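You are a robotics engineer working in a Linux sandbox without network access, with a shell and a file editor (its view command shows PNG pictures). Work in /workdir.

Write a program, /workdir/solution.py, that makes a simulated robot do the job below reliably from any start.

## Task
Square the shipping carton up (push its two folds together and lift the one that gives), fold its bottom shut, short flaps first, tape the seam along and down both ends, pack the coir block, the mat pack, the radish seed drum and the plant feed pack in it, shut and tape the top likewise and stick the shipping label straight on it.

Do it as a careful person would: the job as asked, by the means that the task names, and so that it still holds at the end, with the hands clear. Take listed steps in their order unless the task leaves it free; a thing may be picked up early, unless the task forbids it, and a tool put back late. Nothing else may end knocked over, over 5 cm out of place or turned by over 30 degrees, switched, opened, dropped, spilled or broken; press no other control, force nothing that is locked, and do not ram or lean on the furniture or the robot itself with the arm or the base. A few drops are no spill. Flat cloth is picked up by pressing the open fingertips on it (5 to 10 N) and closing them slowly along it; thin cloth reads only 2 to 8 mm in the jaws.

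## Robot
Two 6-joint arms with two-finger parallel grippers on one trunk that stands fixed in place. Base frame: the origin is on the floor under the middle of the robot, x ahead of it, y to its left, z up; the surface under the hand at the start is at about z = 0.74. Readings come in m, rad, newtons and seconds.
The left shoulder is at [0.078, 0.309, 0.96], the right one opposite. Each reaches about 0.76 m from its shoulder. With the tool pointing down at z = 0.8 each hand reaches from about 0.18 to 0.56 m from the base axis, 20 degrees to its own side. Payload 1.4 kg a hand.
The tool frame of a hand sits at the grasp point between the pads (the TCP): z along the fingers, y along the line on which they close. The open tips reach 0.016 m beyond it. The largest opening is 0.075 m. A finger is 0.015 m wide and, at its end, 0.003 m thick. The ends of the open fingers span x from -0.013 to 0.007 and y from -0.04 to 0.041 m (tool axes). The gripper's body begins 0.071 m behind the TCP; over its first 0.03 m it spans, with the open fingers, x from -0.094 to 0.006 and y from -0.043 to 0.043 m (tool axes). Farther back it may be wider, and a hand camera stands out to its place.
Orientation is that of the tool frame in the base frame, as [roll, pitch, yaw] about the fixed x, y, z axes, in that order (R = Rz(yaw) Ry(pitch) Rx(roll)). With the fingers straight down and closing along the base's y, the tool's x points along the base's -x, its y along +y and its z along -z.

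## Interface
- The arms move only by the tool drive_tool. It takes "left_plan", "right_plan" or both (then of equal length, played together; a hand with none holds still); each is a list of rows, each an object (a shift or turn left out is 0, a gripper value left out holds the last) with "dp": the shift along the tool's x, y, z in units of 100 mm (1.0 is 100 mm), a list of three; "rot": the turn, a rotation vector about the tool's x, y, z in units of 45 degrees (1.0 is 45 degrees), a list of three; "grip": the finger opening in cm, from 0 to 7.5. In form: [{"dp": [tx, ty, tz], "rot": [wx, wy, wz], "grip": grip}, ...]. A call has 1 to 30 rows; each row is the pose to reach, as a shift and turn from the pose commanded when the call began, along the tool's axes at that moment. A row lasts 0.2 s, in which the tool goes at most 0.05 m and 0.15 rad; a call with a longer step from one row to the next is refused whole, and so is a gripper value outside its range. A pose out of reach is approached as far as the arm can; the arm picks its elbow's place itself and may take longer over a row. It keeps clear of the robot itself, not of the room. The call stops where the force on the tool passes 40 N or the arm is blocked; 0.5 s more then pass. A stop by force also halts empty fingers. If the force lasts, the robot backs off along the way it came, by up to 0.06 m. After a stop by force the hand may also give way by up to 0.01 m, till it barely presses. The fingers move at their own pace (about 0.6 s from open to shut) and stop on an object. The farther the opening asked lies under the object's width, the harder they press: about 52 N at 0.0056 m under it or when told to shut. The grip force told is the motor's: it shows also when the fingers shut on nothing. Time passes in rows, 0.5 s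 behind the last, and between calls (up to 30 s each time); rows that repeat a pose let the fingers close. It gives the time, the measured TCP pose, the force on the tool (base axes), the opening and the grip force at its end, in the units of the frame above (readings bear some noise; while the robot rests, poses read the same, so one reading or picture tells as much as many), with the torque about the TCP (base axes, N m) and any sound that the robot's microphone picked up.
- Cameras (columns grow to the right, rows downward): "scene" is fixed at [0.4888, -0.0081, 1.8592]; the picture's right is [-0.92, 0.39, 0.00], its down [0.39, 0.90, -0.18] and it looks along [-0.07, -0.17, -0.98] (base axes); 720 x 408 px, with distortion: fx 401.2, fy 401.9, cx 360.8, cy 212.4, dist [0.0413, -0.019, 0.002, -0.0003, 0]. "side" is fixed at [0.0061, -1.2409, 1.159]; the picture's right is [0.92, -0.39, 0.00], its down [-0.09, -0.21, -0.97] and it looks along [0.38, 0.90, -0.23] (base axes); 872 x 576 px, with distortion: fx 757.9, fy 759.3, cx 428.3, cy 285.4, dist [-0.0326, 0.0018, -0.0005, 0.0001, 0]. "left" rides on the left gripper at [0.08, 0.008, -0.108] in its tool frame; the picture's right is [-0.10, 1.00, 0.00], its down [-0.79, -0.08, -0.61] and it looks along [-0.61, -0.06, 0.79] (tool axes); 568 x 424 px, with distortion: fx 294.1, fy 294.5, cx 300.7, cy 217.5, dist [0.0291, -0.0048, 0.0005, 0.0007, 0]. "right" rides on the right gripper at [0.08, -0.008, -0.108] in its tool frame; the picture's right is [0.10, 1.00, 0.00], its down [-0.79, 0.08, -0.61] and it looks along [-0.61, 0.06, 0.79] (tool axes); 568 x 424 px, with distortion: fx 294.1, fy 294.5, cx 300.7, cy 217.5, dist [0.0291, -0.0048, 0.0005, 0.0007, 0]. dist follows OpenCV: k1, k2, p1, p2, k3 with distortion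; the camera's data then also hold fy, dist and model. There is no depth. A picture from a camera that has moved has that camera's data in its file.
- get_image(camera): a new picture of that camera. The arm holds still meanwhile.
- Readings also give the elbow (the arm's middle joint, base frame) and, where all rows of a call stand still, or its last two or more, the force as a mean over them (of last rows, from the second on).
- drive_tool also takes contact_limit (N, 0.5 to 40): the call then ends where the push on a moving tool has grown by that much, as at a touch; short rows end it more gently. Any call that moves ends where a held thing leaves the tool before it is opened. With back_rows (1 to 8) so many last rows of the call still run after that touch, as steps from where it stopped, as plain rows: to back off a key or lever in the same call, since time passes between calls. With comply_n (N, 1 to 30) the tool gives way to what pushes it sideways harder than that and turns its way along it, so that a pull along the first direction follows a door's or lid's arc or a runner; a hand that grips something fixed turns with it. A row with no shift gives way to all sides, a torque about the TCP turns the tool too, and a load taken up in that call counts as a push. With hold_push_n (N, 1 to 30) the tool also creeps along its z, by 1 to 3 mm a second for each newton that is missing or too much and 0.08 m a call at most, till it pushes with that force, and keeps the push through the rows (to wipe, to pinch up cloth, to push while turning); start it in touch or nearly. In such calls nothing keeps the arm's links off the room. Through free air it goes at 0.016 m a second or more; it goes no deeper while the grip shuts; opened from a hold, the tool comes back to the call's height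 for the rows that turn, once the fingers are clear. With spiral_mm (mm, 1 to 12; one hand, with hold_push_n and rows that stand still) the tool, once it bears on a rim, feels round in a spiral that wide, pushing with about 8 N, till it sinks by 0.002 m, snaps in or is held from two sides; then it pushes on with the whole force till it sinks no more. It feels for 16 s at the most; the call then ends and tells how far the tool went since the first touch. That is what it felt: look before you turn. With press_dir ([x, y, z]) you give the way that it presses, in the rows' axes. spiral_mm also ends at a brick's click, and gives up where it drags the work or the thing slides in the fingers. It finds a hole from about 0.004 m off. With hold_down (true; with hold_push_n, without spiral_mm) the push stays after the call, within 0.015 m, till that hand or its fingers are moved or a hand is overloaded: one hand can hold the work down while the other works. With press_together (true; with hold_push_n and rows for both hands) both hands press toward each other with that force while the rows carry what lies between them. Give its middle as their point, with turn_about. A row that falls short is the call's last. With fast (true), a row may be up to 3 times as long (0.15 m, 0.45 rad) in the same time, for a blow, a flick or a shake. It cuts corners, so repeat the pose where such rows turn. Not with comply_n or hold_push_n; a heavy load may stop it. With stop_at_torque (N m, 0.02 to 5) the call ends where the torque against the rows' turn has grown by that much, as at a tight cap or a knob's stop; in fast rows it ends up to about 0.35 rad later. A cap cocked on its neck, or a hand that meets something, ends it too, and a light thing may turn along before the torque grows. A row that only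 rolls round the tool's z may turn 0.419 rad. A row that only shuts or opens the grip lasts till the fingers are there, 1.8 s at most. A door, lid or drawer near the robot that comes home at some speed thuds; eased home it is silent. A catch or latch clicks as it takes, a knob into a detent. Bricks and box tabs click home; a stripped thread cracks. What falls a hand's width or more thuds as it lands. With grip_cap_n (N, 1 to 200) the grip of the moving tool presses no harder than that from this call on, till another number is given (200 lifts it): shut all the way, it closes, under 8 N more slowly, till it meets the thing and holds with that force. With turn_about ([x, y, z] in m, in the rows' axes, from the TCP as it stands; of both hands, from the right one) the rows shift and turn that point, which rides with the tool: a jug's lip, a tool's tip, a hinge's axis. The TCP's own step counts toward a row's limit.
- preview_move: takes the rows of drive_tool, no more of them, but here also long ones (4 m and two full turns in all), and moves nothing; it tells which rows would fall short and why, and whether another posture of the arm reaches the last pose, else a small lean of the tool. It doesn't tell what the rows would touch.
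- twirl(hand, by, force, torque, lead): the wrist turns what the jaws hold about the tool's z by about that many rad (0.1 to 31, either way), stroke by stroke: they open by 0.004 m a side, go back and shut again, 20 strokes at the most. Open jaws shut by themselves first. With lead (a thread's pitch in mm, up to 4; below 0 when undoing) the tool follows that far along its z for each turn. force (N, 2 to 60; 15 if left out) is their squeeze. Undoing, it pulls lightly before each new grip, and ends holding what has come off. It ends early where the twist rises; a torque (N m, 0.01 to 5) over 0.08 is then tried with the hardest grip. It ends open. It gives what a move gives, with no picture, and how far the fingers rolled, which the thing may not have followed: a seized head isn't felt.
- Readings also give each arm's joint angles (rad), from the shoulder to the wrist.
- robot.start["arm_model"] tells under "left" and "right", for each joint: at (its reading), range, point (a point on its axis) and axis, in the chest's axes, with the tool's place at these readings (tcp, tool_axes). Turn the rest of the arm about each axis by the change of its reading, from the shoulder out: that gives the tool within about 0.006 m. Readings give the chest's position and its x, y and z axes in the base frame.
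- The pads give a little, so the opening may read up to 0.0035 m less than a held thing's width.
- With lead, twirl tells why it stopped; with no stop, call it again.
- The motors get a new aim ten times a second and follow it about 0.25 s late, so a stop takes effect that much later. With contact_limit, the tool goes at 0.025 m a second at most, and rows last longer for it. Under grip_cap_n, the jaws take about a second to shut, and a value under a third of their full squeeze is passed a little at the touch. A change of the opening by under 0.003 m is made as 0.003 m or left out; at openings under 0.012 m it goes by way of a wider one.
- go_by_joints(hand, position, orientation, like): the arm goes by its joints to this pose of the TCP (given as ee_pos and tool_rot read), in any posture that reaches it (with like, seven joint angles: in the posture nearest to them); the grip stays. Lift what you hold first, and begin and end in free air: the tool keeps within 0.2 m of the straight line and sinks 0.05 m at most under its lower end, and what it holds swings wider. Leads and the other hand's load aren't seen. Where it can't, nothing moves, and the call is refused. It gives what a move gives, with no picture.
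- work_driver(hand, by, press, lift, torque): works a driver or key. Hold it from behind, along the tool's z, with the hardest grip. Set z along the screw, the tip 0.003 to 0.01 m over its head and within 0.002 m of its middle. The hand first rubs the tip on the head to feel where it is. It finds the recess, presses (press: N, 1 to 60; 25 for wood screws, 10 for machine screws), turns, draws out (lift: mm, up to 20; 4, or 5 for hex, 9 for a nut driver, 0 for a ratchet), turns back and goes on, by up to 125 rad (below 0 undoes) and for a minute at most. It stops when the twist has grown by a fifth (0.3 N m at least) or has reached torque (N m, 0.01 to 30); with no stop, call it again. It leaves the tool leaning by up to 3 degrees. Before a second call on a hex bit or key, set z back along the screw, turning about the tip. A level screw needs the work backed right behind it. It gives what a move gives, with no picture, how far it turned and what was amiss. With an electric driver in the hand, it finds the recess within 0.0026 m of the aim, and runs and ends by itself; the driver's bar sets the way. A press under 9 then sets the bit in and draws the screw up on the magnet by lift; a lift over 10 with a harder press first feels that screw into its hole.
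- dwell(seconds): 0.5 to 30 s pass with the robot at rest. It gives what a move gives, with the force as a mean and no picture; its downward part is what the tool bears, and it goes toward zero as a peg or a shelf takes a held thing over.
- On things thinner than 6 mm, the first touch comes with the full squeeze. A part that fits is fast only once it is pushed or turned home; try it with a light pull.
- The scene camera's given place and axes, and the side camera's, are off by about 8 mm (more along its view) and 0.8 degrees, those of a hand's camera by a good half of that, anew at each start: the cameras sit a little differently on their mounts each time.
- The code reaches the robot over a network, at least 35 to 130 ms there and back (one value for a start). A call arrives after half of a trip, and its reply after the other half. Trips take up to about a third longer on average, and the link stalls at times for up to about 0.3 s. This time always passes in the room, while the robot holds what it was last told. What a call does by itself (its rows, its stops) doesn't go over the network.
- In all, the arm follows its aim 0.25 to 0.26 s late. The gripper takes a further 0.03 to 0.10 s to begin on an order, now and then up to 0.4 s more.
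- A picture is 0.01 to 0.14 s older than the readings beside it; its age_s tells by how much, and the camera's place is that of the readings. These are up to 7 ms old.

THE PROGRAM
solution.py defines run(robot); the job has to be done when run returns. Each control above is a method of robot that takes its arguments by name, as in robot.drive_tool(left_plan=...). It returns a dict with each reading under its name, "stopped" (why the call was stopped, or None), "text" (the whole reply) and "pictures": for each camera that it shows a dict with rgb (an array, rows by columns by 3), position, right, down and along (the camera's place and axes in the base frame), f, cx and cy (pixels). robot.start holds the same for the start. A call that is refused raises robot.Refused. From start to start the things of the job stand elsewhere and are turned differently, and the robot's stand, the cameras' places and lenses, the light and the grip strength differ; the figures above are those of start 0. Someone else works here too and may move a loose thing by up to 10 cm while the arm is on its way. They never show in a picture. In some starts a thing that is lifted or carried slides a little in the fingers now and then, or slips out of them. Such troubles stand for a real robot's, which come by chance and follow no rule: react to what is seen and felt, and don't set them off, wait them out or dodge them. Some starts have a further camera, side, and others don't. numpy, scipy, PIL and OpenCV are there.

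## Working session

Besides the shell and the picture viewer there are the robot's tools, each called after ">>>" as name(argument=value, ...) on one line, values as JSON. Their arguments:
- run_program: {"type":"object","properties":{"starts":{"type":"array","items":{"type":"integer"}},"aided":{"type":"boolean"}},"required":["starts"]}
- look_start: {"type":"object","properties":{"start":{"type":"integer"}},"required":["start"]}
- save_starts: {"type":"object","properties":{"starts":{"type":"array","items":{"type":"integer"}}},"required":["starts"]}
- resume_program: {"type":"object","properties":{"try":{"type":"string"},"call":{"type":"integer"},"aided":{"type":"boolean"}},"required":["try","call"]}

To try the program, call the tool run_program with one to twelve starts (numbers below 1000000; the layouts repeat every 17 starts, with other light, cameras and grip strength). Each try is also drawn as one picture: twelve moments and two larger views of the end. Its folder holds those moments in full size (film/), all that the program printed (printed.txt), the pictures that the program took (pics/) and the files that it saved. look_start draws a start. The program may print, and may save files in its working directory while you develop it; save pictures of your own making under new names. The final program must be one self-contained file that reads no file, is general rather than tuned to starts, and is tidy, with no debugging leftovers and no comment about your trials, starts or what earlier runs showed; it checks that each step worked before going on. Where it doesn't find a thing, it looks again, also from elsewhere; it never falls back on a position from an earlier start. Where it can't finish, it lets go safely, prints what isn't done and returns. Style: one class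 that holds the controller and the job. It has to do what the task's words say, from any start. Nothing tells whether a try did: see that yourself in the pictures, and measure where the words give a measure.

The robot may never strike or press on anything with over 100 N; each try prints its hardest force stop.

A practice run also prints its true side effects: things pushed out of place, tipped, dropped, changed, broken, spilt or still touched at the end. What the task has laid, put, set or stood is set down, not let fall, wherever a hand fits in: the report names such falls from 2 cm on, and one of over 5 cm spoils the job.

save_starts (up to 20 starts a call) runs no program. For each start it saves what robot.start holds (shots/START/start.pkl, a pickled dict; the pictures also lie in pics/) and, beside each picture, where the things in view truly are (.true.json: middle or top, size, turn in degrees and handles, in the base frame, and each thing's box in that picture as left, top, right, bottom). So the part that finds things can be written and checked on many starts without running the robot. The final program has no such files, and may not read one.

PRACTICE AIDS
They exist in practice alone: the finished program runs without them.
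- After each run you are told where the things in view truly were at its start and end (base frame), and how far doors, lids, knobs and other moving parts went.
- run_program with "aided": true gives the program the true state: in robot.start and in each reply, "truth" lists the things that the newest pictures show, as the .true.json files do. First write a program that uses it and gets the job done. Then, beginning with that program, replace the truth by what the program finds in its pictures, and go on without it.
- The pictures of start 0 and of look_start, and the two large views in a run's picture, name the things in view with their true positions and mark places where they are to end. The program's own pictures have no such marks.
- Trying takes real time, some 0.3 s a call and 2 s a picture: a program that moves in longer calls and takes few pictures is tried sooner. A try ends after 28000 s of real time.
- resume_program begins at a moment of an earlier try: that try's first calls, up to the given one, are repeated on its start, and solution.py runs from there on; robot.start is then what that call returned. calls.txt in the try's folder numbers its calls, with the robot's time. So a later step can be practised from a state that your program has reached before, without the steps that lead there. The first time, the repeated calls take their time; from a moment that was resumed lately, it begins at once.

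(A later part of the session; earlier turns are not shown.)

```bash
cd /workdir
./mk -; export OMP_NUM_THREADS=1; time ./dry.py 9 2>&1 | tail -3 | cut -c1-200; rm -rf old/src103; cp -r src old/src103
```

```text
The carton is packed, taped and labelled.
9 432 26 steps DONE real 260 cpu 249 clock 883.6
real	4m21.424s
user	4m8.369s
sys	0m1.102s
```

>>> run_program(starts=[58,59,60,61,62,63,64,65,67,68,70,71], aided=true)

```text
start 58: the program ran to its end; ended at 1459 s after 802 calls; force stops 0; side effects: none; picture: runs/103_start58/film.png
truly, at the start (base frame, m): shipping carton middle [0.336, 0.032, 0.751], turned -75.0 degrees; coir block middle [0.611, 0.342, 0.766], turned 72.0 degrees; shipping carton inside top [0.293, 0.021, 0.828], turned -75.0 degrees; mat pack middle [0.507, 0.211, 0.764], turned -90.0 degrees; radish seed drum middle [0.264, -0.3, 0.772], turned 65.0 degrees; plant feed pack middle [0.509, -0.249, 0.771], turned 119.0 degrees; shipping label middle [0.329, 0.335, 0.825], turned -88.0 degrees; label feeder middle [0.355, 0.336, 0.787], turned -88.0 degrees; shipping carton left top flap middle [0.41, 0.083, 0.758], turned to 0.0 degrees (shut 90.0, open 0.0); shipping carton back bottom flap middle [0.289, -0.136, 0.761], turned to 0.0 degrees (shut 90.0, open 0.0); shipping carton left wall middle [0.328, 0.061, 0.758], turned to 2.0 degrees (shut 90.0, open 0.0); shipping carton front bottom flap middle [0.251, 0.009, 0.751], turned to 0.0 degrees (shut 90.0, open 0.0); shipping carton left bottom flap middle [0.246, 0.039, 0.758], turned to 0.0 degrees (shut 90.0, open 0.0); shipping carton back wall middle [0.375, -0.112, 0.761], turned to 178.0 degrees (shut 90.0, open 0.0); shipping carton front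 top flap middle [0.422, 0.055, 0.751], turned to 0.0 degrees (shut 90.0, open 0.0); shipping carton right bottom flap middle [0.301, -0.164, 0.754], turned to -0.0 degrees (shut 90.0, open 0.0)
truly, at the end (base frame, m): shipping carton middle [0.387, -0.104, 0.802], turned 157.0 degrees; shipping label middle [0.429, -0.009, 0.855], turned -112.0 degrees; label feeder middle [0.355, 0.336, 0.787], turned -88.0 degrees
truly, parts that move: shipping carton left top flap turns from 90 (shut) to 0 (open) degrees: 0 at the start, -0.6 to 140.7 on the way, 90 at the end; shipping carton back bottom flap turns from 90 (shut) to 0 (open) degrees: 0 at the start, -12 to 90.6 on the way, 90.2 at the end; shipping carton left wall turns from 90 (shut) to 0 (open) degrees: 2 at the start, 2 to 135 on the way, 88.8 at the end; shipping carton front bottom flap turns from 90 (shut) to 0 (open) degrees: 0 at the start, -10.1 to 90.6 on the way, 90 at the end; shipping carton left bottom flap turns from 90 (shut) to 0 (open) degrees: 0 at the start, 0 to 152 on the way, 89.9 at the end; shipping carton back wall turns from 90 (shut) to 0 (open) degrees: 178 at the start, 45 to 178 on the way, 91.2 at the end; shipping carton front top flap turns from 90 (shut) to 0 (open) degrees: 0 at the start, -5.9 to 90.4 on the way, 90.2 at the end; shipping carton right bottom flap turns from 90 (shut) to 0 (open) degrees: -0 at the start, -0 to 156.5 on the way, 89.9 at the end
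While standing the carton bottom up at -90 degrees: the carton has moved.
While taping the bottom: the gun is not where it was.
The carton is packed, taped and labelled.

start 59: the program ran to its end; ended at 1618 s after 847 calls; force stops 0; side effects: none; picture: runs/103_start59/film.png
truly, at the start (base frame, m): coir block middle [0.431, 0.532, 0.755], turned -144.0 degrees; shipping carton inside top [0.253, 0.173, 0.818], turned -21.0 degrees; mat pack middle [0.404, 0.379, 0.753], turned -22.0 degrees; radish seed drum middle [0.364, -0.094, 0.761], turned -155.0 degrees; plant feed pack middle [0.538, 0.053, 0.76], turned -157.0 degrees; shipping label middle [0.134, 0.546, 0.814], turned -23.0 degrees; label feeder middle [0.145, 0.569, 0.777], turned -23.0 degrees; shipping carton front bottom flap middle [0.237, 0.131, 0.741], turned to 0.0 degrees (shut 90.0, open 0.0); shipping carton left bottom flap middle [0.21, 0.146, 0.747], turned to 0.0 degrees (shut 90.0, open 0.0); shipping carton back bottom flap middle [0.377, 0.078, 0.75], turned to 0.0 degrees (shut 90.0, open 0.0); shipping carton right bottom flap middle [0.407, 0.071, 0.744], turned to -0.0 degrees (shut 90.0, open 0.0); shipping carton left wall middle [0.241, 0.225, 0.747], turned to 2.0 degrees (shut 90.0, open 0.0); shipping carton back wall middle [0.409, 0.161, 0.75], turned to 178.0 degrees (shut 90.0, open 0.0); shipping carton right wall middle [0.437, 0.15, 0.744], turned to 2.0 degrees (shut 90.0, open 0.0); shipping carton left top flap middle [0.271, 0.304, 0.747], turned to 0.0 degrees (shut 90.0, open 0.0); shipping carton front top flap middle [0.301, 0.297, 0.741], turned to 0.0 degrees (shut 90.0, open 0.0)
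truly, at the end (base frame, m): shipping carton middle [0.47, 0.129, 0.792], turned -21.0 degrees; shipping label middle [0.453, 0.065, 0.844], turned -115.0 degrees; label feeder middle [0.145, 0.569, 0.777], turned -23.0 degrees
truly, parts that move: shipping carton front bottom flap turns from 90 (shut) to 0 (open) degrees: 0 at the start, -2.5 to 90.5 on the way, 90.2 at the end; shipping carton left bottom flap turns from 90 (shut) to 0 (open) degrees: 0 at the start, 0 to 153.7 on the way, 89.9 at the end; shipping carton back bottom flap turns from 90 (shut) to 0 (open) degrees: 0 at the start, -6.1 to 90.6 on the way, 90 at the end; shipping carton right bottom flap turns from 90 (shut) to 0 (open) degrees: -0 at the start, -0 to 154.3 on the way, 89.9 at the end; shipping carton left wall turns from 90 (shut) to 0 (open) degrees: 2 at the start, 2 to 135 on the way, 91.1 at the end; shipping carton back wall turns from 90 (shut) to 0 (open) degrees: 178 at the start, 45 to 178 on the way, 88.9 at the end; shipping carton right wall turns from 90 (shut) to 0 (open) degrees: 2 at the start, 2 to 135 on the way, 91.1 at the end; shipping carton left top flap turns from 90 (shut) to 0 (open) degrees: 0 at the start, -0.7 to 145.9 on the way, 90 at the end
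While taping the bottom: a move was cut short: stopped in row 7 (right hand): the held thing left the tool; the commanded pose is now the measured one.
The carton is packed, taped and labelled.

start 60: the program ran to its end; ended at 1516 s after 775 calls; force stops 0; side effects: none; picture: runs/103_start60/film.png
truly, at the start (base frame, m): shipping carton middle [0.466, 0.202, 0.734], turned 38.0 degrees; coir block middle [0.592, 0.512, 0.748], turned 117.0 degrees; shipping carton inside top [0.493, 0.167, 0.811], turned 38.0 degrees; mat pack middle [0.354, 0.364, 0.746], turned 120.0 degrees; radish seed drum middle [0.515, -0.126, 0.754], turned -91.0 degrees; plant feed pack middle [0.504, -0.009, 0.753], turned 162.0 degrees; shipping label middle [0.386, 0.53, 0.808], turned -81.0 degrees; label feeder middle [0.411, 0.534, 0.77], turned -81.0 degrees; green tape gun middle [0.691, -0.247, 0.761], turned 13.0 degrees; shipping carton left top flap middle [0.39, 0.251, 0.741], turned to 0.0 degrees (shut 90.0, open 0.0); shipping carton front top flap middle [0.412, 0.272, 0.734], turned to 0.0 degrees (shut 90.0, open 0.0)
truly, at the end (base frame, m): shipping carton middle [0.461, 0.038, 0.785], turned -23.0 degrees; shipping label middle [0.44, -0.012, 0.837], turned -113.0 degrees; label feeder middle [0.411, 0.534, 0.77], turned -81.0 degrees
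truly, parts that move: shipping carton left top flap turns from 90 (shut) to 0 (open) degrees: 0 at the start, 0 to 142.6 on the way, 90 at the end; shipping carton front top flap turns from 90 (shut) to 0 (open) degrees: 0 at the start, -1.5 to 90.4 on the way, 90.3 at the end; shipping carton back top flap turns from 90 (shut) to 0 (open) degrees: 0 at the start, -6.4 to 90.4 on the way, 90.3 at the end; shipping carton right top flap turns from 90 (shut) to 0 (open) degrees: -0 at the start, -1 to 140.7 on the way, 90 at the end; shipping carton left wall turns from 90 (shut) to 0 (open) degrees: 2 at the start, 2 to 135 on the way, 89.4 at the end; shipping carton back wall turns from 90 (shut) to 0 (open) degrees: 178 at the start, 45 to 178 on the way, 90.6 at the end; shipping carton left bottom flap turns from 90 (shut) to 0 (open) degrees: 0 at the start, 0 to 152.5 on the way, 90 at the end; shipping carton front bottom flap turns from 90 (shut) to 0 (open) degrees: 0 at the start, -2.8 to 90.6 on the way, 90.2 at the end
The carton is packed, taped and labelled.

start 61: the program ran to its end; ended at 1486 s after 833 calls; force stops 0; side effects: none; picture: runs/103_start61/film.png
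truly, at the start (base frame, m): shipping carton middle [0.454, 0.058, 0.746], turned -65.0 degrees; coir block middle [0.481, 0.422, 0.76], turned -159.0 degrees; shipping carton inside top [0.414, 0.039, 0.823], turned -65.0 degrees; mat pack middle [0.27, 0.23, 0.758], turned -87.0 degrees; radish seed drum middle [0.658, 0.109, 0.766], turned 174.0 degrees; plant feed pack middle [0.705, -0.201, 0.765], turned -135.0 degrees; shipping label middle [0.261, 0.397, 0.82], turned -84.0 degrees; shipping carton left bottom flap middle [0.364, 0.049, 0.753], turned to 0.0 degrees (shut 90.0, open 0.0); shipping carton front bottom flap middle [0.373, 0.02, 0.746], turned to 0.0 degrees (shut 90.0, open 0.0); shipping carton back bottom flap middle [0.437, -0.115, 0.755], turned to 0.0 degrees (shut 90.0, open 0.0); label feeder middle [0.287, 0.399, 0.782], turned -84.0 degrees; shipping carton left wall middle [0.441, 0.085, 0.753], turned to 2.0 degrees (shut 90.0, open 0.0); shipping carton right bottom flap middle [0.453, -0.141, 0.749], turned to -0.0 degrees (shut 90.0, open 0.0); shipping carton back wall middle [0.517, -0.078, 0.755], turned to 178.0 degrees (shut 90.0, open 0.0); shipping carton right wall middle [0.53, -0.106, 0.749], turned to 2.0 degrees (shut 90.0, open 0.0); shipping carton left top flap middle [0.518, 0.121, 0.753], turned to 0.0 degrees (shut 90.0, open 0.0)
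truly, at the end (base frame, m): shipping carton middle [0.386, -0.103, 0.797], turned 156.0 degrees; shipping label middle [0.421, -0.017, 0.849], turned -116.0 degrees; label feeder middle [0.284, 0.434, 0.782], turned -85.0 degrees
truly, parts that move: shipping carton left bottom flap turns from 90 (shut) to 0 (open) degrees: 0 at the start, 0 to 151.3 on the way, 89.9 at the end; shipping carton front bottom flap turns from 90 (shut) to 0 (open) degrees: 0 at the start, -2.1 to 90.6 on the way, 90 at the end; shipping carton back bottom flap turns from 90 (shut) to 0 (open) degrees: 0 at the start, -9.5 to 90.5 on the way, 90.2 at the end; shipping carton left wall turns from 90 (shut) to 0 (open) degrees: 2 at the start, 2 to 135 on the way, 89.4 at the end; shipping carton right bottom flap turns from 90 (shut) to 0 (open) degrees: -0 at the start, -0 to 153.1 on the way, 89.9 at the end; shipping carton back wall turns from 90 (shut) to 0 (open) degrees: 178 at the start, 45 to 178 on the way, 90.6 at the end; shipping carton right wall turns from 90 (shut) to 0 (open) degrees: 2 at the start, 2 to 135 on the way, 89.4 at the end; shipping carton left top flap turns from 90 (shut) to 0 (open) degrees: 0 at the start, -0.9 to 140.8 on the way, 90.5 at the end
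While taping the bottom: a move was cut short: stopped in row 5 (right hand): the held thing left the tool; the commanded pose is now the measured one.
The carton is packed, taped and labelled.

start 62: the program ran to its end; ended at 1469 s after 833 calls; force stops 0; side effects: none; picture: runs/103_start62/film.png
truly, at the start (base frame, m): shipping carton middle [0.524, -0.202, 0.735], turned -132.0 degrees; coir block middle [0.466, 0.05, 0.749], turned -96.0 degrees; shipping carton inside top [0.491, -0.172, 0.812], turned -132.0 degrees; mat pack middle [0.65, 0.02, 0.747], turned -40.0 degrees; radish seed drum middle [0.59, -0.411, 0.755], turned 154.0 degrees; plant feed pack middle [0.67, -0.48, 0.754], turned 170.0 degrees; shipping label middle [0.692, 0.147, 0.808], turned -76.0 degrees; green tape gun middle [0.412, -0.643, 0.762], turned 14.0 degrees; shipping carton right wall middle [0.403, -0.336, 0.737], turned to 2.0 degrees (shut 90.0, open 0.0); shipping carton right bottom flap middle [0.34, -0.278, 0.737], turned to -0.0 degrees (shut 90.0, open 0.0); shipping carton right top flap middle [0.466, -0.392, 0.737], turned to -0.0 degrees (shut 90.0, open 0.0); shipping carton back wall middle [0.423, -0.313, 0.744], turned to 178.0 degrees (shut 90.0, open 0.0); shipping carton back bottom flap middle [0.357, -0.253, 0.744], turned to 0.0 degrees (shut 90.0, open 0.0); shipping carton back top flap middle [0.489, -0.373, 0.744], turned to 0.0 degrees (shut 90.0, open 0.0)
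truly, at the end (base frame, m): shipping carton middle [0.407, -0.106, 0.785], turned 158.0 degrees; shipping label middle [0.451, -0.012, 0.838], turned -112.0 degrees; green tape gun middle [0.412, -0.643, 0.762], turned 13.0 degrees
truly, parts that move: shipping carton right wall turns from 90 (shut) to 0 (open) degrees: 2 at the start, 2 to 135 on the way, 90.8 at the end; shipping carton right bottom flap turns from 90 (shut) to 0 (open) degrees: -0 at the start, -0 to 155 on the way, 89.9 at the end; shipping carton right top flap turns from 90 (shut) to 0 (open) degrees: -0 at the start, -0.4 to 142.7 on the way, 90 at the end; shipping carton back wall turns from 90 (shut) to 0 (open) degrees: 178 at the start, 45 to 178 on the way, 89.2 at the end; shipping carton back bottom flap turns from 90 (shut) to 0 (open) degrees: 0 at the start, -7.7 to 90.6 on the way, 90 at the end; shipping carton back top flap turns from 90 (shut) to 0 (open) degrees: 0 at the start, -1.4 to 90.4 on the way, 90.3 at the end; shipping carton front bottom flap turns from 90 (shut) to 0 (open) degrees: 0 at the start, -2.1 to 90.5 on the way, 90 at the end; shipping carton left bottom flap turns from 90 (shut) to 0 (open) degrees: 0 at the start, 0 to 151.2 on the way, 89.9 at the end
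The carton is packed, taped and labelled.

start 63: the program ran to its end; ended at 1495 s after 851 calls; force stops 0; side effects: none; picture: runs/103_start63/film.png
truly, at the start (base frame, m): shipping carton middle [0.415, -0.01, 0.738], turned -89.0 degrees; coir block middle [0.475, 0.163, 0.752], turned -179.0 degrees; shipping carton inside top [0.371, -0.011, 0.815], turned -89.0 degrees; mat pack middle [0.62, 0.004, 0.75], turned 102.0 degrees; radish seed drum middle [0.506, -0.35, 0.758], turned 34.0 degrees; plant feed pack middle [0.653, -0.276, 0.757], turned 137.0 degrees; shipping label middle [0.408, 0.3, 0.811], turned -89.0 degrees; shipping carton back bottom flap middle [0.33, -0.162, 0.747], turned to 0.0 degrees (shut 90.0, open 0.0); shipping carton left bottom flap middle [0.33, 0.018, 0.744], turned to 0.0 degrees (shut 90.0, open 0.0); shipping carton right bottom flap middle [0.334, -0.192, 0.74], turned to -0.0 degrees (shut 90.0, open 0.0); shipping carton left wall middle [0.415, 0.02, 0.744], turned to 2.0 degrees (shut 90.0, open 0.0); shipping carton front bottom flap middle [0.326, -0.012, 0.738], turned to 0.0 degrees (shut 90.0, open 0.0); shipping carton back wall middle [0.418, -0.16, 0.747], turned to 178.0 degrees (shut 90.0, open 0.0); label feeder middle [0.434, 0.3, 0.774], turned -89.0 degrees; shipping carton left top flap middle [0.499, 0.022, 0.744], turned to 0.0 degrees (shut 90.0, open 0.0); shipping carton back top flap middle [0.507, -0.158, 0.747], turned to 0.0 degrees (shut 90.0, open 0.0)
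truly, at the end (base frame, m): shipping carton middle [0.387, -0.099, 0.788], turned 157.0 degrees; shipping label middle [0.424, -0.011, 0.841], turned -114.0 degrees
truly, parts that move: shipping carton back bottom flap turns from 90 (shut) to 0 (open) degrees: 0 at the start, -10 to 90.8 on the way, 90 at the end; shipping carton left bottom flap turns from 90 (shut) to 0 (open) degrees: 0 at the start, 0 to 153.7 on the way, 89.7 at the end; shipping carton right bottom flap turns from 90 (shut) to 0 (open) degrees: -0 at the start, -0 to 154.2 on the way, 89.7 at the end; shipping carton left wall turns from 90 (shut) to 0 (open) degrees: 2 at the start, 2 to 135 on the way, 89.3 at the end; shipping carton front bottom flap turns from 90 (shut) to 0 (open) degrees: 0 at the start, -2.1 to 91 on the way, 90 at the end; shipping carton back wall turns from 90 (shut) to 0 (open) degrees: 178 at the start, 45 to 178 on the way, 90.7 at the end; shipping carton left top flap turns from 90 (shut) to 0 (open) degrees: 0 at the start, -0.7 to 140.7 on the way, 90.2 at the end; shipping carton back top flap turns from 90 (shut) to 0 (open) degrees: 0 at the start, -1.4 to 90.4 on the way, 90.3 at the end
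The carton is packed, taped and labelled.

start 64: the program ran to its end; ended at 1509 s after 775 calls; force stops 0; side effects: none; picture: runs/103_start64/film.png
truly, at the start (base frame, m): shipping carton middle [0.357, 0.069, 0.738], turned -65.0 degrees; coir block middle [0.573, 0.121, 0.752], turned 124.0 degrees; shipping carton inside top [0.317, 0.05, 0.814], turned -65.0 degrees; mat pack middle [0.624, 0.254, 0.75], turned -16.0 degrees; radish seed drum middle [0.411, -0.24, 0.758], turned 164.0 degrees; plant feed pack middle [0.562, -0.191, 0.757], turned -114.0 degrees; shipping label middle [0.405, 0.307, 0.811], turned -102.0 degrees; shipping carton back bottom flap middle [0.341, -0.104, 0.747], turned to 0.0 degrees (shut 90.0, open 0.0); shipping carton right bottom flap middle [0.358, -0.13, 0.74], turned to -0.0 degrees (shut 90.0, open 0.0); shipping carton back wall middle [0.421, -0.066, 0.747], turned to 178.0 degrees (shut 90.0, open 0.0); shipping carton right wall middle [0.434, -0.094, 0.74], turned to 2.0 degrees (shut 90.0, open 0.0); shipping carton front bottom flap middle [0.277, 0.031, 0.738], turned to 0.0 degrees (shut 90.0, open 0.0); shipping carton left bottom flap middle [0.268, 0.06, 0.744], turned to 0.0 degrees (shut 90.0, open 0.0); shipping carton back top flap middle [0.502, -0.028, 0.747], turned to 0.0 degrees (shut 90.0, open 0.0); shipping carton left wall middle [0.344, 0.096, 0.744], turned to 2.0 degrees (shut 90.0, open 0.0); shipping carton right top flap middle [0.511, -0.057, 0.74], turned to -0.0 degrees (shut 90.0, open 0.0)
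truly, at the end (base frame, m): shipping carton middle [0.384, -0.101, 0.788], turned 157.0 degrees; shipping label middle [0.424, -0.015, 0.841], turned -113.0 degrees; green tape gun middle [0.371, -0.39, 0.765], turned -7.0 degrees
truly, parts that move: shipping carton back bottom flap turns from 90 (shut) to 0 (open) degrees: 0 at the start, -10.8 to 90.6 on the way, 90.2 at the end; shipping carton right bottom flap turns from 90 (shut) to 0 (open) degrees: -0 at the start, -0 to 152.4 on the way, 89.7 at the end; shipping carton back wall turns from 90 (shut) to 0 (open) degrees: 178 at the start, 45 to 178 on the way, 89.2 at the end; shipping carton right wall turns from 90 (shut) to 0 (open) degrees: 2 at the start, 2 to 135 on the way, 90.8 at the end; shipping carton front bottom flap turns from 90 (shut) to 0 (open) degrees: 0 at the start, -2.1 to 90.7 on the way, 90 at the end; shipping carton left bottom flap turns from 90 (shut) to 0 (open) degrees: 0 at the start, 0 to 152.8 on the way, 89.9 at the end; shipping carton back top flap turns from 90 (shut) to 0 (open) degrees: 0 at the start, -1.4 to 90.4 on the way, 90.3 at the end; shipping carton left wall turns from 90 (shut) to 0 (open) degrees: 2 at the start, 2 to 135 on the way, 90.8 at the end
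The carton is packed, taped and labelled.

start 65: the program ran to its end; ended at 1448 s after 774 calls; force stops 0; side effects: none; picture: runs/103_start65/film.png
truly, at the start (base frame, m): shipping carton middle [0.437, -0.041, 0.737], turned -87.0 degrees; coir block middle [0.507, 0.211, 0.751], turned -125.0 degrees; shipping carton inside top [0.392, -0.043, 0.814], turned -87.0 degrees; mat pack middle [0.327, 0.182, 0.749], turned 13.0 degrees; radish seed drum middle [0.554, -0.322, 0.757], turned -87.0 degrees; plant feed pack middle [0.271, -0.253, 0.756], turned -43.0 degrees; shipping label middle [0.404, 0.372, 0.81], turned -101.0 degrees; shipping carton back bottom flap middle [0.355, -0.195, 0.746], turned to 0.0 degrees (shut 90.0, open 0.0); shipping carton back wall middle [0.443, -0.191, 0.746], turned to 178.0 degrees (shut 90.0, open 0.0); shipping carton front bottom flap middle [0.348, -0.045, 0.737], turned to 0.0 degrees (shut 90.0, open 0.0); shipping carton left bottom flap middle [0.35, -0.015, 0.743], turned to 0.0 degrees (shut 90.0, open 0.0); shipping carton back top flap middle [0.532, -0.187, 0.746], turned to 0.0 degrees (shut 90.0, open 0.0); shipping carton left wall middle [0.435, -0.011, 0.743], turned to 2.0 degrees (shut 90.0, open 0.0); shipping carton front top flap middle [0.525, -0.037, 0.737], turned to 0.0 degrees (shut 90.0, open 0.0); shipping carton left top flap middle [0.52, -0.007, 0.743], turned to 0.0 degrees (shut 90.0, open 0.0); label feeder middle [0.43, 0.367, 0.773], turned -101.0 degrees
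truly, at the end (base frame, m): shipping carton middle [0.388, -0.101, 0.787], turned 155.0 degrees; shipping label middle [0.426, -0.013, 0.84], turned -115.0 degrees; green tape gun middle [0.366, -0.475, 0.764], turned 12.0 degrees; label feeder middle [0.43, 0.367, 0.773], turned -101.0 degrees
truly, parts that move: shipping carton back bottom flap turns from 90 (shut) to 0 (open) degrees: 0 at the start, -8.6 to 90.6 on the way, 90 at the end; shipping carton back wall turns from 90 (shut) to 0 (open) degrees: 178 at the start, 45 to 178 on the way, 89.3 at the end; shipping carton front bottom flap turns from 90 (shut) to 0 (open) degrees: 0 at the start, -2.3 to 90.8 on the way, 90 at the end; shipping carton left bottom flap turns from 90 (shut) to 0 (open) degrees: 0 at the start, 0 to 156.6 on the way, 89.7 at the end; shipping carton back top flap turns from 90 (shut) to 0 (open) degrees: 0 at the start, -1.4 to 90.4 on the way, 90.3 at the end; shipping carton left wall turns from 90 (shut) to 0 (open) degrees: 2 at the start, 2 to 135 on the way, 90.7 at the end; shipping carton front top flap turns from 90 (shut) to 0 (open) degrees: 0 at the start, -5.6 to 90.4 on the way, 90.3 at the end; shipping carton left top flap turns from 90 (shut) to 0 (open) degrees: 0 at the start, -0.5 to 140.7 on the way, 90 at the end
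While moving the plant feed pack aside: a move was cut short: stopped in row 6 (right hand): the held thing left the tool; the commanded pose is now the measured one.
The carton is packed, taped and labelled.

start 67: the program ran to its end; ended at 1472 s after 816 calls; force stops 0; side effects: none; picture: runs/103_start67/film.png
truly, at the start (base frame, m): shipping carton middle [0.373, 0.052, 0.745], turned -93.0 degrees; coir block middle [0.602, 0.197, 0.759], turned -59.0 degrees; shipping carton inside top [0.329, 0.055, 0.822], turned -93.0 degrees; mat pack middle [0.315, 0.254, 0.757], turned -161.0 degrees; radish seed drum middle [0.562, 0.098, 0.765], turned 90.0 degrees; plant feed pack middle [0.514, -0.251, 0.764], turned 127.0 degrees; shipping label middle [0.488, 0.332, 0.819], turned -91.0 degrees; shipping carton back bottom flap middle [0.277, -0.093, 0.754], turned to 0.0 degrees (shut 90.0, open 0.0); shipping carton front bottom flap middle [0.284, 0.057, 0.745], turned to 0.0 degrees (shut 90.0, open 0.0); shipping carton back wall middle [0.365, -0.097, 0.754], turned to 178.0 degrees (shut 90.0, open 0.0); shipping carton left bottom flap middle [0.29, 0.087, 0.752], turned to 0.0 degrees (shut 90.0, open 0.0); shipping carton left wall middle [0.375, 0.083, 0.752], turned to 2.0 degrees (shut 90.0, open 0.0); shipping carton back top flap middle [0.454, -0.102, 0.754], turned to 0.0 degrees (shut 90.0, open 0.0); shipping carton front top flap middle [0.462, 0.048, 0.745], turned to 0.0 degrees (shut 90.0, open 0.0); label feeder middle [0.514, 0.332, 0.781], turned -91.0 degrees; shipping carton left top flap middle [0.46, 0.078, 0.752], turned to 0.0 degrees (shut 90.0, open 0.0)
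truly, at the end (base frame, m): shipping carton middle [0.391, -0.104, 0.796], turned 157.0 degrees; shipping label middle [0.429, -0.011, 0.848], turned -112.0 degrees
truly, parts that move: shipping carton back bottom flap turns from 90 (shut) to 0 (open) degrees: 0 at the start, -9.5 to 90.6 on the way, 90 at the end; shipping carton front bottom flap turns from 90 (shut) to 0 (open) degrees: 0 at the start, -2 to 90.7 on the way, 90 at the end; shipping carton back wall turns from 90 (shut) to 0 (open) degrees: 178 at the start, 45 to 178 on the way, 90.6 at the end; shipping carton left bottom flap turns from 90 (shut) to 0 (open) degrees: 0 at the start, 0 to 151.4 on the way, 89.7 at the end; shipping carton left wall turns from 90 (shut) to 0 (open) degrees: 2 at the start, 2 to 135 on the way, 89.4 at the end; shipping carton back top flap turns from 90 (shut) to 0 (open) degrees: 0 at the start, -1.4 to 90.4 on the way, 90.3 at the end; shipping carton front top flap turns from 90 (shut) to 0 (open) degrees: 0 at the start, -4.4 to 90.4 on the way, 90.3 at the end; shipping carton left top flap turns from 90 (shut) to 0 (open) degrees: 0 at the start, -0.3 to 140.7 on the way, 90.3 at the end
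While taping the bottom: the gun has moved.
While taping the top: the gun has moved.
The carton is packed, taped and labelled.

start 68: the program ran to its end; ended at 2077 s after 998 calls; force stops 0; side effects: none; picture: runs/103_start68/film.png
truly, at the start (base frame, m): coir block middle [0.435, 0.126, 0.752], turned -72.0 degrees; shipping carton inside top [0.373, -0.069, 0.815], turned -89.0 degrees; mat pack middle [0.63, 0.001, 0.75], turned -98.0 degrees; radish seed drum middle [0.63, -0.273, 0.758], turned -25.0 degrees; plant feed pack middle [0.45, -0.371, 0.757], turned -70.0 degrees; shipping label middle [0.535, 0.134, 0.812], turned -81.0 degrees; shipping carton back bottom flap middle [0.332, -0.22, 0.747], turned to 0.0 degrees (shut 90.0, open 0.0); shipping carton right bottom flap middle [0.337, -0.25, 0.741], turned to -0.0 degrees (shut 90.0, open 0.0); shipping carton back wall middle [0.421, -0.218, 0.747], turned to 178.0 degrees (shut 90.0, open 0.0); shipping carton right wall middle [0.422, -0.248, 0.741], turned to 2.0 degrees (shut 90.0, open 0.0); shipping carton front bottom flap middle [0.328, -0.07, 0.738], turned to 0.0 degrees (shut 90.0, open 0.0); shipping carton left bottom flap middle [0.332, -0.04, 0.745], turned to 0.0 degrees (shut 90.0, open 0.0); shipping carton back top flap middle [0.51, -0.216, 0.747], turned to 0.0 degrees (shut 90.0, open 0.0); shipping carton right top flap middle [0.507, -0.246, 0.741], turned to -0.0 degrees (shut 90.0, open 0.0); shipping carton left wall middle [0.416, -0.038, 0.745], turned to 2.0 degrees (shut 90.0, open 0.0); shipping carton front top flap middle [0.506, -0.066, 0.738], turned to 0.0 degrees (shut 90.0, open 0.0)
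truly, at the end (base frame, m): shipping carton middle [0.343, -0.066, 0.789], turned 89.0 degrees; coir block middle [0.363, 0.192, 0.779], turned 68.0 degrees; shipping carton inside top [0.42, -0.067, 0.744], turned 89.0 degrees; mat pack middle [0.401, -0.001, 0.758], turned -177.0 degrees; radish seed drum middle [0.63, -0.273, 0.758], turned -25.0 degrees; plant feed pack middle [0.327, -0.573, 0.757], turned -45.0 degrees; shipping label middle [0.535, 0.134, 0.812], turned -81.0 degrees; green tape gun middle [0.456, -0.607, 0.765], turned 31.0 degrees
truly, parts that move: shipping carton back bottom flap turns from 90 (shut) to 0 (open) degrees: 0 at the start, -8.9 to 90.5 on the way, 90.3 at the end; shipping carton right bottom flap turns from 90 (shut) to 0 (open) degrees: -0 at the start, -0 to 153.3 on the way, 90.3 at the end; shipping carton back wall turns from 90 (shut) to 0 (open) degrees: 178 at the start, 45 to 178 on the way, 89.6 at the end; shipping carton right wall turns from 90 (shut) to 0 (open) degrees: 2 at the start, 2 to 135 on the way, 90.4 at the end; shipping carton front bottom flap turns from 90 (shut) to 0 (open) degrees: 0 at the start, -2.4 to 90.6 on the way, 90.3 at the end; shipping carton left bottom flap turns from 90 (shut) to 0 (open) degrees: 0 at the start, 0 to 151.6 on the way, 90.1 at the end; shipping carton back top flap turns from 90 (shut) to 0 (open) degrees: 0 at the start, -0.4 to 2.7 on the way, 0.8 at the end; shipping carton right top flap turns from 90 (shut) to 0 (open) degrees: -0 at the start, -0 to 1.3 on the way, 0.2 at the end
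While taping the bottom: the gun is not where it was.
While taping the bottom: the gun is not where it was.
While packing the coir block: the hand does not get down into the carton.
While packing the coir block: the coir block is not where it was.
While looking for the coir block: the coir block is nowhere to be seen.
While looking for the coir block: the coir block is nowhere to be seen.
While looking for the coir block: the coir block is nowhere to be seen.
Stopped, because looking for the coir block does not work. Not done: packing the coir block, packing the radish seed drum, packing the plant feed pack, the top, the label.

start 70: the program ran to its end; ended at 1687 s after 878 calls; force stops 0; side effects: none; picture: runs/103_start70/film.png
truly, at the start (base frame, m): shipping carton middle [0.337, -0.026, 0.734], turned -2.0 degrees; coir block middle [0.609, 0.208, 0.748], turned 57.0 degrees; shipping carton inside top [0.336, -0.07, 0.811], turned -2.0 degrees; mat pack middle [0.283, 0.182, 0.746], turned -163.0 degrees; radish seed drum middle [0.487, -0.256, 0.754], turned 141.0 degrees; plant feed pack middle [0.28, -0.238, 0.753], turned -122.0 degrees; shipping label middle [0.407, 0.359, 0.807], turned -80.0 degrees; shipping carton front bottom flap middle [0.334, -0.114, 0.734], turned to 0.0 degrees (shut 90.0, open 0.0); shipping carton left bottom flap middle [0.304, -0.109, 0.74], turned to 0.0 degrees (shut 90.0, open 0.0); shipping carton back bottom flap middle [0.484, -0.12, 0.743], turned to 0.0 degrees (shut 90.0, open 0.0); shipping carton left wall middle [0.307, -0.025, 0.74], turned to 2.0 degrees (shut 90.0, open 0.0); shipping carton back wall middle [0.487, -0.031, 0.743], turned to 178.0 degrees (shut 90.0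, open 0.0); shipping carton left top flap middle [0.31, 0.06, 0.74], turned to 0.0 degrees (shut 90.0, open 0.0); shipping carton front top flap middle [0.34, 0.063, 0.734], turned to 0.0 degrees (shut 90.0, open 0.0); label feeder middle [0.432, 0.364, 0.77], turned -80.0 degrees; shipping carton back top flap middle [0.49, 0.058, 0.743], turned to 0.0 degrees (shut 90.0, open 0.0)
truly, at the end (base frame, m): shipping carton middle [0.389, -0.102, 0.785], turned 157.0 degrees; shipping label middle [0.427, -0.014, 0.837], turned -114.0 degrees; green tape gun middle [0.436, -0.472, 0.761], turned -3.0 degrees; label feeder middle [0.432, 0.364, 0.77], turned -80.0 degrees
truly, parts that move: shipping carton front bottom flap turns from 90 (shut) to 0 (open) degrees: 0 at the start, -2.2 to 90.6 on the way, 90 at the end; shipping carton left bottom flap turns from 90 (shut) to 0 (open) degrees: 0 at the start, 0 to 150.7 on the way, 89.9 at the end; shipping carton back bottom flap turns from 90 (shut) to 0 (open) degrees: 0 at the start, -8.6 to 90.6 on the way, 90 at the end; shipping carton left wall turns from 90 (shut) to 0 (open) degrees: 2 at the start, 2 to 135 on the way, 89.2 at the end; shipping carton back wall turns from 90 (shut) to 0 (open) degrees: 178 at the start, 45 to 178 on the way, 90.8 at the end; shipping carton left top flap turns from 90 (shut) to 0 (open) degrees: 0 at the start, -0.5 to 140.8 on the way, 90 at the end; shipping carton front top flap turns from 90 (shut) to 0 (open) degrees: 0 at the start, -5.9 to 90.4 on the way, 90.2 at the end; shipping carton back top flap turns from 90 (shut) to 0 (open) degrees: 0 at the start, -1.5 to 90.4 on the way, 90.3 at the end
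While laying the tape gun ready: a move was cut short: stopped in row 5 (right hand): the held thing left the tool; the commanded pose is now the measured one.
While packing the radish seed drum: the radish seed drum is not in the fingers.
The carton is packed, taped and labelled.

start 71: the program ran to its end; ended at 1411 s after 755 calls; force stops 0; side effects: none; picture: runs/103_start71/film.png
truly, at the start (base frame, m): shipping carton middle [0.337, -0.103, 0.733], turned -90.0 degrees; coir block middle [0.51, 0.085, 0.748], turned -102.0 degrees; shipping carton inside top [0.292, -0.103, 0.81], turned -90.0 degrees; mat pack middle [0.366, 0.161, 0.746], turned -179.0 degrees; radish seed drum middle [0.584, -0.252, 0.754], turned -169.0 degrees; plant feed pack middle [0.593, -0.146, 0.753], turned 173.0 degrees; shipping label middle [0.383, 0.327, 0.807], turned -101.0 degrees; shipping carton back wall middle [0.338, -0.253, 0.743], turned to 178.0 degrees (shut 90.0, open 0.0); shipping carton right wall middle [0.338, -0.283, 0.736], turned to 2.0 degrees (shut 90.0, open 0.0); shipping carton back bottom flap middle [0.249, -0.253, 0.743], turned to 0.0 degrees (shut 90.0, open 0.0); shipping carton back top flap middle [0.427, -0.252, 0.743], turned to 0.0 degrees (shut 90.0, open 0.0); shipping carton right bottom flap middle [0.253, -0.283, 0.736], turned to -0.0 degrees (shut 90.0, open 0.0); label feeder middle [0.409, 0.322, 0.769], turned -101.0 degrees; shipping carton right top flap middle [0.423, -0.282, 0.736], turned to -0.0 degrees (shut 90.0, open 0.0); shipping carton left wall middle [0.337, -0.073, 0.74], turned to 2.0 degrees (shut 90.0, open 0.0); shipping carton front bottom flap middle [0.248, -0.103, 0.733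], turned to 0.0 degrees (shut 90.0, open 0.0)
truly, at the end (base frame, m): shipping carton middle [0.388, -0.104, 0.784], turned 156.0 degrees; shipping label middle [0.433, -0.016, 0.837], turned -115.0 degrees
truly, parts that move: shipping carton back wall turns from 90 (shut) to 0 (open) degrees: 178 at the start, 45 to 178 on the way, 90.1 at the end; shipping carton right wall turns from 90 (shut) to 0 (open) degrees: 2 at the start, 2 to 135 on the way, 89.9 at the end; shipping carton back bottom flap turns from 90 (shut) to 0 (open) degrees: 0 at the start, -9.6 to 90.9 on the way, 90.2 at the end; shipping carton back top flap turns from 90 (shut) to 0 (open) degrees: 0 at the start, -1.4 to 90.5 on the way, 90.4 at the end; shipping carton right bottom flap turns from 90 (shut) to 0 (open) degrees: -0 at the start, -0 to 155.3 on the way, 89.8 at the end; shipping carton right top flap turns from 90 (shut) to 0 (open) degrees: -0 at the start, -7 to 146 on the way, 91.3 at the end; shipping carton left wall turns from 90 (shut) to 0 (open) degrees: 2 at the start, 2 to 135 on the way, 89.9 at the end; shipping carton front bottom flap turns from 90 (shut) to 0 (open) degrees: 0 at the start, -2.1 to 90.9 on the way, 90 at the end
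The carton is packed, taped and labelled.
```

```bash
cd /workdir; grep -l BUG runs/103*/log.txt; ./S 103_start68 | cut -c1-170 | tail -32
```

```text
>> tipping the carton onto its bottom
   confirm 0.76/198 at 433,-57,847 y159 w90 90,90,90,90 3,0,-2,4 err 3,6,2 max 7
   carton 0.76/468 at 436,-60,796 y156 w91 90,90,90,90 0,1,1,5 err 1,3,7 max 7
   =699
>> standing the carton top up at -90 degrees
   confirm 0.78/214 at 436,-58,792 y155 w91 90,90,90,90 -1,3,-3,2 err 2,5,3 max 6
   guesses [0.73, 0.13, 0.73, 0.73] 0.734
   carton 0.73/477 at 427,-58,794 y91 w91 90,90,90,90 0,1,0,3 err 3,4,5 max 5
   =721
>> packing the mat pack
   confirm mat  1.00/1.0 err -5,-1,5 0
   confirm 0.63/178 at 429,-57,795 y90 w91 90,90,90,90 -1,3,0,3 err 5,5,6 max 6
   guesses [0.63, 0.63, 0.63, 0.63, 0.05, 0.63, 0.63] 0.631
   carton 0.63/477 at 428,-58,793 y91 w91 90,90,90,90 1,0,0,0 err 3,1,4 max 4
   =747
>> packing the coir block
   confirm coir 0.84/1.0 NO err 1,2,5 -0
   confirm 0.66/156 at 426,-61,792 y92 w91 90,90,90,90 -1,0,0,0 err 0,2,3 max 3
TROUBLE the hand does not get down into the carton pack:1981 lower_in:1998
   guesses [0.69, 0.69, 0.69, 0.69] 0.691
   carton 0.69/463 at 421,-65,796 y90 w91 90,90,90,90 -1,0,1,0 err 1,3,7 max 7
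   =784
>> packing the coir block
   confirm coir 0.63/1.0 NO err 4,-28,5 -84
TROUBLE the coir block is not where it was pack:1980 pick:1837 confirm:1290
   guesses [0.73, 0.73, 0.73, 0.73] 0.734
   carton 0.73/478 at 421,-67,793 y89 w91 90,90,90,90 0,0,0,0 err 2,1,4 max 4
TROUBLE the coir block is nowhere to be seen hunt:1129
TROUBLE the coir block is nowhere to be seen hunt:1129
TROUBLE the coir block is nowhere to be seen hunt:1129
EXC looking for the coir block does not work work_on:2277 persist:2250
real 3173 cpu 511 clock 2076.6
```

```bash
cd /workdir; cat src/75_goods.py
```

```text
    # ------------------------------------------------------------ picking and placing

    def raised(self, hand, way, height):
        """The pose so much higher, with the fingers pointing outward as far as the arm needs to get there."""
        p = way.p + height * Z
        R = rot(unit(np.cross(p - arm_foot(hand), Z)), np.arange(0, 60, 3)) @ way.R
        return way._replace(p=p, R=R[np.minimum(true_inverse(p, R, hand, self.arms[hand].error)[1], 0.15).argmax()])

    def pinch(self, hand, name, offset=0.0, best_tilt=0, leeway=40):
        """The best pose to pinch one of the goods near its top; hold is the pose once the pads have squared it."""
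        good, size = self.things[name], self.things[name].size
        yaw, tilt, skew, sway, short = grid(range(0, 360, symmetry(good)), range(-20, 71, 5), (0,) if is_round(good) else range(-24, 25, 8),
                                            range(-16, 17, 8), (0,) if offset else (0, 0.14, 0.28))
        yaw = yaw + heading(good.R[:, 0])
        tip = good.p + rot(Z, yaw)[..., 0] * (tilt / 7000 - offset - short * size[0])[:, None] + (size[2] - 0.009 - np.abs(sway) / 3000)[:, None] * Z
        R = rot(Z, yaw + skew) @ rot(X, sway) @ leaning(0, tilt, 0)
        cost = ((tilt - best_tilt) ** 2 + (2.5 * skew) ** 2 + (5 * sway) ** 2) / leeway ** 2 + (short / 0.18) ** 2
        best = self.rate(hand, (tip - R @ TIP)[:, None], R[:, None], 0.075, cost, ("table",), (name, "arm"), ample=0.015, spare=0.2)[0]
        k = best.index
        return changed(best, hand=hand, hold=by_tip(tip[k], leaning(yaw[k], tilt[k], yaw[k])))

    def grasp(self, hand, name, hold, width, force=200):
        """Shuts the fingers on a thing; hold is the pose that the tool then has in the thing's axes."""
        opening = self.arms[hand].grip
        self.settle(hand)
        self.set_grip(hand, 0, force)
        if abs(self.gap(hand) - width) > 0.008:
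            self.set_grip(hand, opening)
            self.missed = name
            raise Trouble(f"the {name} is not in the fingers")
        self.arms[hand].load = Record(thing=self.things.pop(name), width=width, p=hold.p, R=hold.R)

    def pick(self, name, pinch):
        good, size, hand, way, hold = self.things[name], self.things[name].size, pinch.hand, pinch.ways[0], pinch.hold
        hold = Way((hold.p - good.p) @ good.R, good.R.T @ hold.R)
        self.travel(**{hand: self.raised(hand, Way(way.p - 0.045 * way.R[:, 2], way.R, 0.075), 0.015)})
        way = way._replace(p=way.p + self.confirm(name, hand).p - good.p)
        self.move(0.06, **{hand: way})
        self.grasp(hand, name, hold, size[1], 12)
        balls = np.linspace(-0.5, 0.5, 3)[:, None] * (size[0] - size[1]) * X + size[2] / 2 * Z
        self.arms[hand].held = np.c_[(balls - hold.p) @ hold.R, [0.6 * size[1]] * 3]
        self.move(0.08, **{hand: self.raised(hand, way, 0.06)})

    def release(self, hand, place, wider):
        arm = self.arms[hand]
        self.set_grip(hand, min(arm.load.width + wider, 0.075))
        self.unload(hand)
        self.things[place.kind] = place

    def unload(self, hand):
        arm = self.arms[hand]
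        arm.load, arm.held, arm.weight, arm.contact = None, np.zeros((0, 4)), 0.0, TIP

    def put_down(self, hand, place):
        arm = self.arms[hand]
        way = Way(place.p + place.R @ arm.load.p, place.R @ arm.load.R)
        self.travel(**{hand: self.raised(hand, way, 0.05)})
        self.move(0.05, **{hand: way})
        arm.weight = 0.0
        self.move(**{hand: way._replace(push=-2 * Z)})
        self.release(hand, place, 0.03)
        self.move(**{hand: self.raised(hand, way, 0.06)})

    def in_the_way(self):
        """The goods that lie where the work will be, the worst first, or far off behind it."""
        goods = [self.things[name] for name in GOODS if name in self.things]
        gaps = {good.kind: self.zone_gap(lattice(solid(good)[0], 3)).min() for good in goods}
        far = {good.kind for good in goods if self.reach_to(good.p) > 0.6} - self.moved
        return sorted((name for name in gaps if name in far or gaps[name] < 0.012 - 0.012 * self.tries[f"moving the {name} aside"]), key=gaps.get)

    def steering(self, name, hand, risk, sense, tilt, steps):
        """Poses in which the straight edge of one finger pushes one of the goods along, curving toward the arm as its reach allows."""
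        good, foot = self.things[name], arm_foot(hand)

        def poses(place, yaw, behind=0.0, up=0.0):
            R = leaning(yaw - 90 * sense, tilt, yaw - (63 + tilt) * sense)
            edge = place + rot(Z, yaw) @ vec(-good.size[0] / 2 - behind, (up - 0.018) * sense, 0.02 + up)
            return edge - R @ vec(0.007, -0.0375 * sense, 0.016), R

        def first_in_reach(place, yaw):
            return yaw[np.minimum(true_inverse(*poses(place, yaw), hand, self.arms[hand].error)[1], 0.045).argmax()]

        inward = heading(good.p - foot) + 125 * sense
        faces = inward - sense * np.arange(sense * (inward - heading(good.R[:, 0])) % symmetry(good), 180, symmetry(good))
        places, yaws = [good.p], [first_in_reach(good.p, faces)]
        while len(yaws) < steps and cos(yaws[-1] - heading(foot - places[-1])) < cos(45):
            places.append(places[-1] + 0.01 * rot(Z, yaws[-1])[:, 0])
            yaws.append(first_in_reach(places[-1], yaws[-1] + sense * np.linspace(3.2, 0, 9)))
        p, R = map(np.array, zip(poses(places[0], yaws[0], 0.01, 0.04), poses(places[0], yaws[0], 0.01), *map(poses, places, yaws),
                                 poses(places[-1], yaws[-1], 0.015, 0.04)))
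        stages = [changed(good, p=place, R=rot(Z, yaw)) for place, yaw in zip(places, yaws)]
        free = self.free_room(np.array([lattice(solid(stage)[0], 3) for stage in stages]), (name,))[3:].min(initial=1)
        best = self.rate(hand, p[None], R[None], 0.075, 4 * max(1 - free / 0.015, 0) ** 2, ("table",), (name, "arm"), ample=0.02, spare=0.04)[0]
        if best.cost > risk:
            raise Trouble(f"there is no room to push the {name}")
        return changed(best, cost=best.cost + norm(places[-1] - foot) / 0.012, hand=hand, place=stages[-1])

    def plan_push(self, name):
        """How to push one of the goods nearer, if it lies too far off for a sure pinch and pushing promises better."""
        hand, pinching = self.nearer_hand(self.things[name].p), 30
        with suppress(Trouble):
            pinching = self.pinch(hand, name).cost + self.tries[f"moving the {name} aside"] - 0.3 * self.tries[f"pushing the {name} nearer"]
        with suppress(Trouble):
            if self.reach_to(self.things[name].p) > 0.62 and pinching > 3.5:
                return cheapest(lambda way: self.steering(name, hand, pinching, *way), product((1, -1), (81, 77, 72, 66, 60, 54), (14, 10, 7)))
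        return None

    def push_nearer(self, name, push):
        log('   steer', push.cost, push.room, push.gap, push.place.p, heading(push.place.R[:, 0]))
        self.make_way(OTHER[push.hand], push.balls)
        self.travel(**{push.hand: push.ways[0]._replace(grip=0.075)})
        self.confirm(name, push.hand)
        self.missed = name
        self.move(0.04, **{push.hand: push.ways})
        self.things[name] = push.place

    def relocate(self, name, taker=None):
        """Sets one of the goods down at a free spot, handy for the hand that is to take it next."""
        good, size = self.things[name], self.things[name].size
        x, y = grid(np.arange(0.2, 0.8, 0.025), np.arange(-0.8, 0.81, 0.025))
        spots = np.c_[x, y, 0 * x + self.table_z]
        around = spots[:, None] + np.vstack([circle(norm(size[:2]) / 2, height)[::3] for height in (0.005, size[2])])
        gap = np.min([self.free_room(around, (name,)).min(1), self.zone_gap(around).min(1),
                      *[norm(spots - self.things[other].p) - 0.085 for other in GOODS if other in self.things and other != name]], 0)

        def plan(hand):
            pinch, away = self.pinch(hand, name), (spots - arm_foot(taker or hand))[:, :2]
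            cost = 6 * np.maximum(1 - gap / 0.04, 0) ** 2 + ((norm(away) - 0.36) / 0.12) ** 2 + 2 * norm(spots - good.p)
            cost += (np.maximum(-SIDE[hand] * y, 0) / 0.1) ** 2
            k, turn = grid(np.argsort(cost + 50 * np.maximum(norm(spots - arm_foot(hand)) - 0.65, 0))[:60], range(-60, 61, 15))
            turns = rot(Z, heading(away[k]) - heading(-pinch.hold.R[:, 0]) + turn)
            p, R = (spots[k] + turns @ (pinch.hold.p - good.p))[:, None] + vec(ZERO, 0.05 * Z), turns[:, None] @ ([pinch.hold.R] * 2)
            put = self.rate(hand, p, R, 0.075, cost[k] + (turn / 70) ** 2, ("table",), (name, "arm"), ample=0.02)[0]
            return Record(cost=pinch.cost + put.cost, pinch=pinch, balls=np.vstack([pinch.balls, put.balls]),
                          place=changed(good, p=spots[k[put.index]], R=turns[put.index] @ good.R))

        best = cheapest(plan, SIDE)
        log('   relocate', best.pinch.hand, best.place.p, best.cost, best.pinch.cost, best.pinch.gap)
        self.make_way(OTHER[best.pinch.hand], best.balls)
        self.pick(name, best.pinch)
        self.put_down(best.pinch.hand, best.place)
        self.moved.add(name)

    def slot_pose(self, hand, name):
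        """How the hand gets lowest over a place in the carton: the opening is hardly larger than it, and its camera's bracket meets a flap."""
        lid, size = self.lid(), self.things[name].size
        oblong = size[0] > 0.07
        yaw, skew, tilt, sway, offset, outward = grid((90, 270) if oblong else range(0, 360, 90), (0,) if oblong else range(-40, 41, 10), range(-15, 16, 5),
                                                      range(-12, 13, 4), (0.015, 0.022, 0.028) if oblong else (0,), (1,) if oblong else (0.8, 1, 1.2))
        R = lid.R @ leaning(yaw + skew, tilt, yaw + skew) @ rot(X, sway)
        slots = vec(*lid.at(SLOTS[name][0], 0, 0)[:2], self.table_z + 2 * CARD) + np.outer(outward * SLOTS[name][1], lid.R[:, 1])
        p = slots + size[2] / 2 * Z + apply(R, offset[:, None] * X + (0.009 - size[2] / 2) * Z - TIP)
        bracket = (p[:, None] + np.linspace((-0.01, 0, -0.123), (0.106, 0, -0.123), 30) @ np.swapaxes(R, 1, 2) - lid.p) @ lid.R
        over_flap = np.abs((np.abs(bracket[..., :2]) - vec(LENGTH, WIDTH) / 2).max(-1)) < 0.004
        fall = np.max(FLAP - bracket[..., 2], 1, where=over_flap, initial=0.005)
        heights = fall[:, None] + (0.014, 0.035, 0.06)
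        best = self.rate(hand, p[:, None] + heights[..., None] * Z, np.repeat(R[:, None], 3, 1), size[1] + 0.004,
                         (fall / 0.015) ** 2 + (sway / 20) ** 2 + (tilt / 20) ** 2 + (skew / 60) ** 2 + 10 * (outward - 1) ** 2,
                         ignore=(name, "arm"), ample=0.012, spare=0.12)[0]
        k = best.index
        log('   slot', [round(a[k].item(), 3) for a in (yaw, skew, tilt, sway, offset, fall, outward)])
        return changed(best, tilt=tilt[k], offset=offset[k], low=Way(p[k] + min(fall[k], 0.012) * Z, R[k]), slot=slots[k])

    def pack(self, name):
        """Sets one of the goods in its place in the carton or, if it lies awkwardly for that, somewhere handier first."""
        good = self.things[name]

        def plan(hand):
            put = self.slot_pose(hand, name)
            with suppress(Trouble):
                pinch = self.pinch(hand, name, put.offset, put.tilt, 12)
                if pinch.cost < 3 + 2 * self.tries[f"packing the {name}"]:
                    return Record(cost=put.cost + pinch.cost, hand=hand, put=put, pinch=pinch)
            return Record(cost=put.cost + 10 + 10 * norm(good.p - arm_foot(hand)), hand=hand, pinch=None)

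        best = cheapest(plan, SIDE)
        log('   pack', best.hand, best.cost, best.pinch and (round(best.put.cost, 1), round(best.put.gap, 3), round(best.put.room, 2), round(best.pinch.gap, 3)))
        if best.pinch:
            self.stow(OTHER[best.hand], outward=20)
            self.pick(name, best.pinch)
            self.lower_in(best.hand, best.put, changed(good, p=best.put.slot, R=self.lid().R @ rot(Z, 90)))
        else:
            self.relocate(name, best.hand)

    def lower_in(self, hand, put, place):
        high, entry = put.ways[-1], self.raised(hand, put.low, HEIGHT + FLAP + 0.005)
        self.travel(**{hand: entry})
        self.confirm("carton", hand)
        self.move(0.08, **{hand: high})
        self.settle(hand)
        self.move(0.04, **{hand: put.low})
        caught = self.pose(hand).p[2] > put.low.p[2] + 0.028 and self.tries[f"packing the {place.kind}"] < 6
        if not caught:
            self.release(hand, place, 0.01)
            self.packed[place.kind] = self.things.pop(place.kind)
        self.move(0.08, **{hand: [high, entry]})
        if caught:
            raise Trouble("the hand does not get down into the carton")
```

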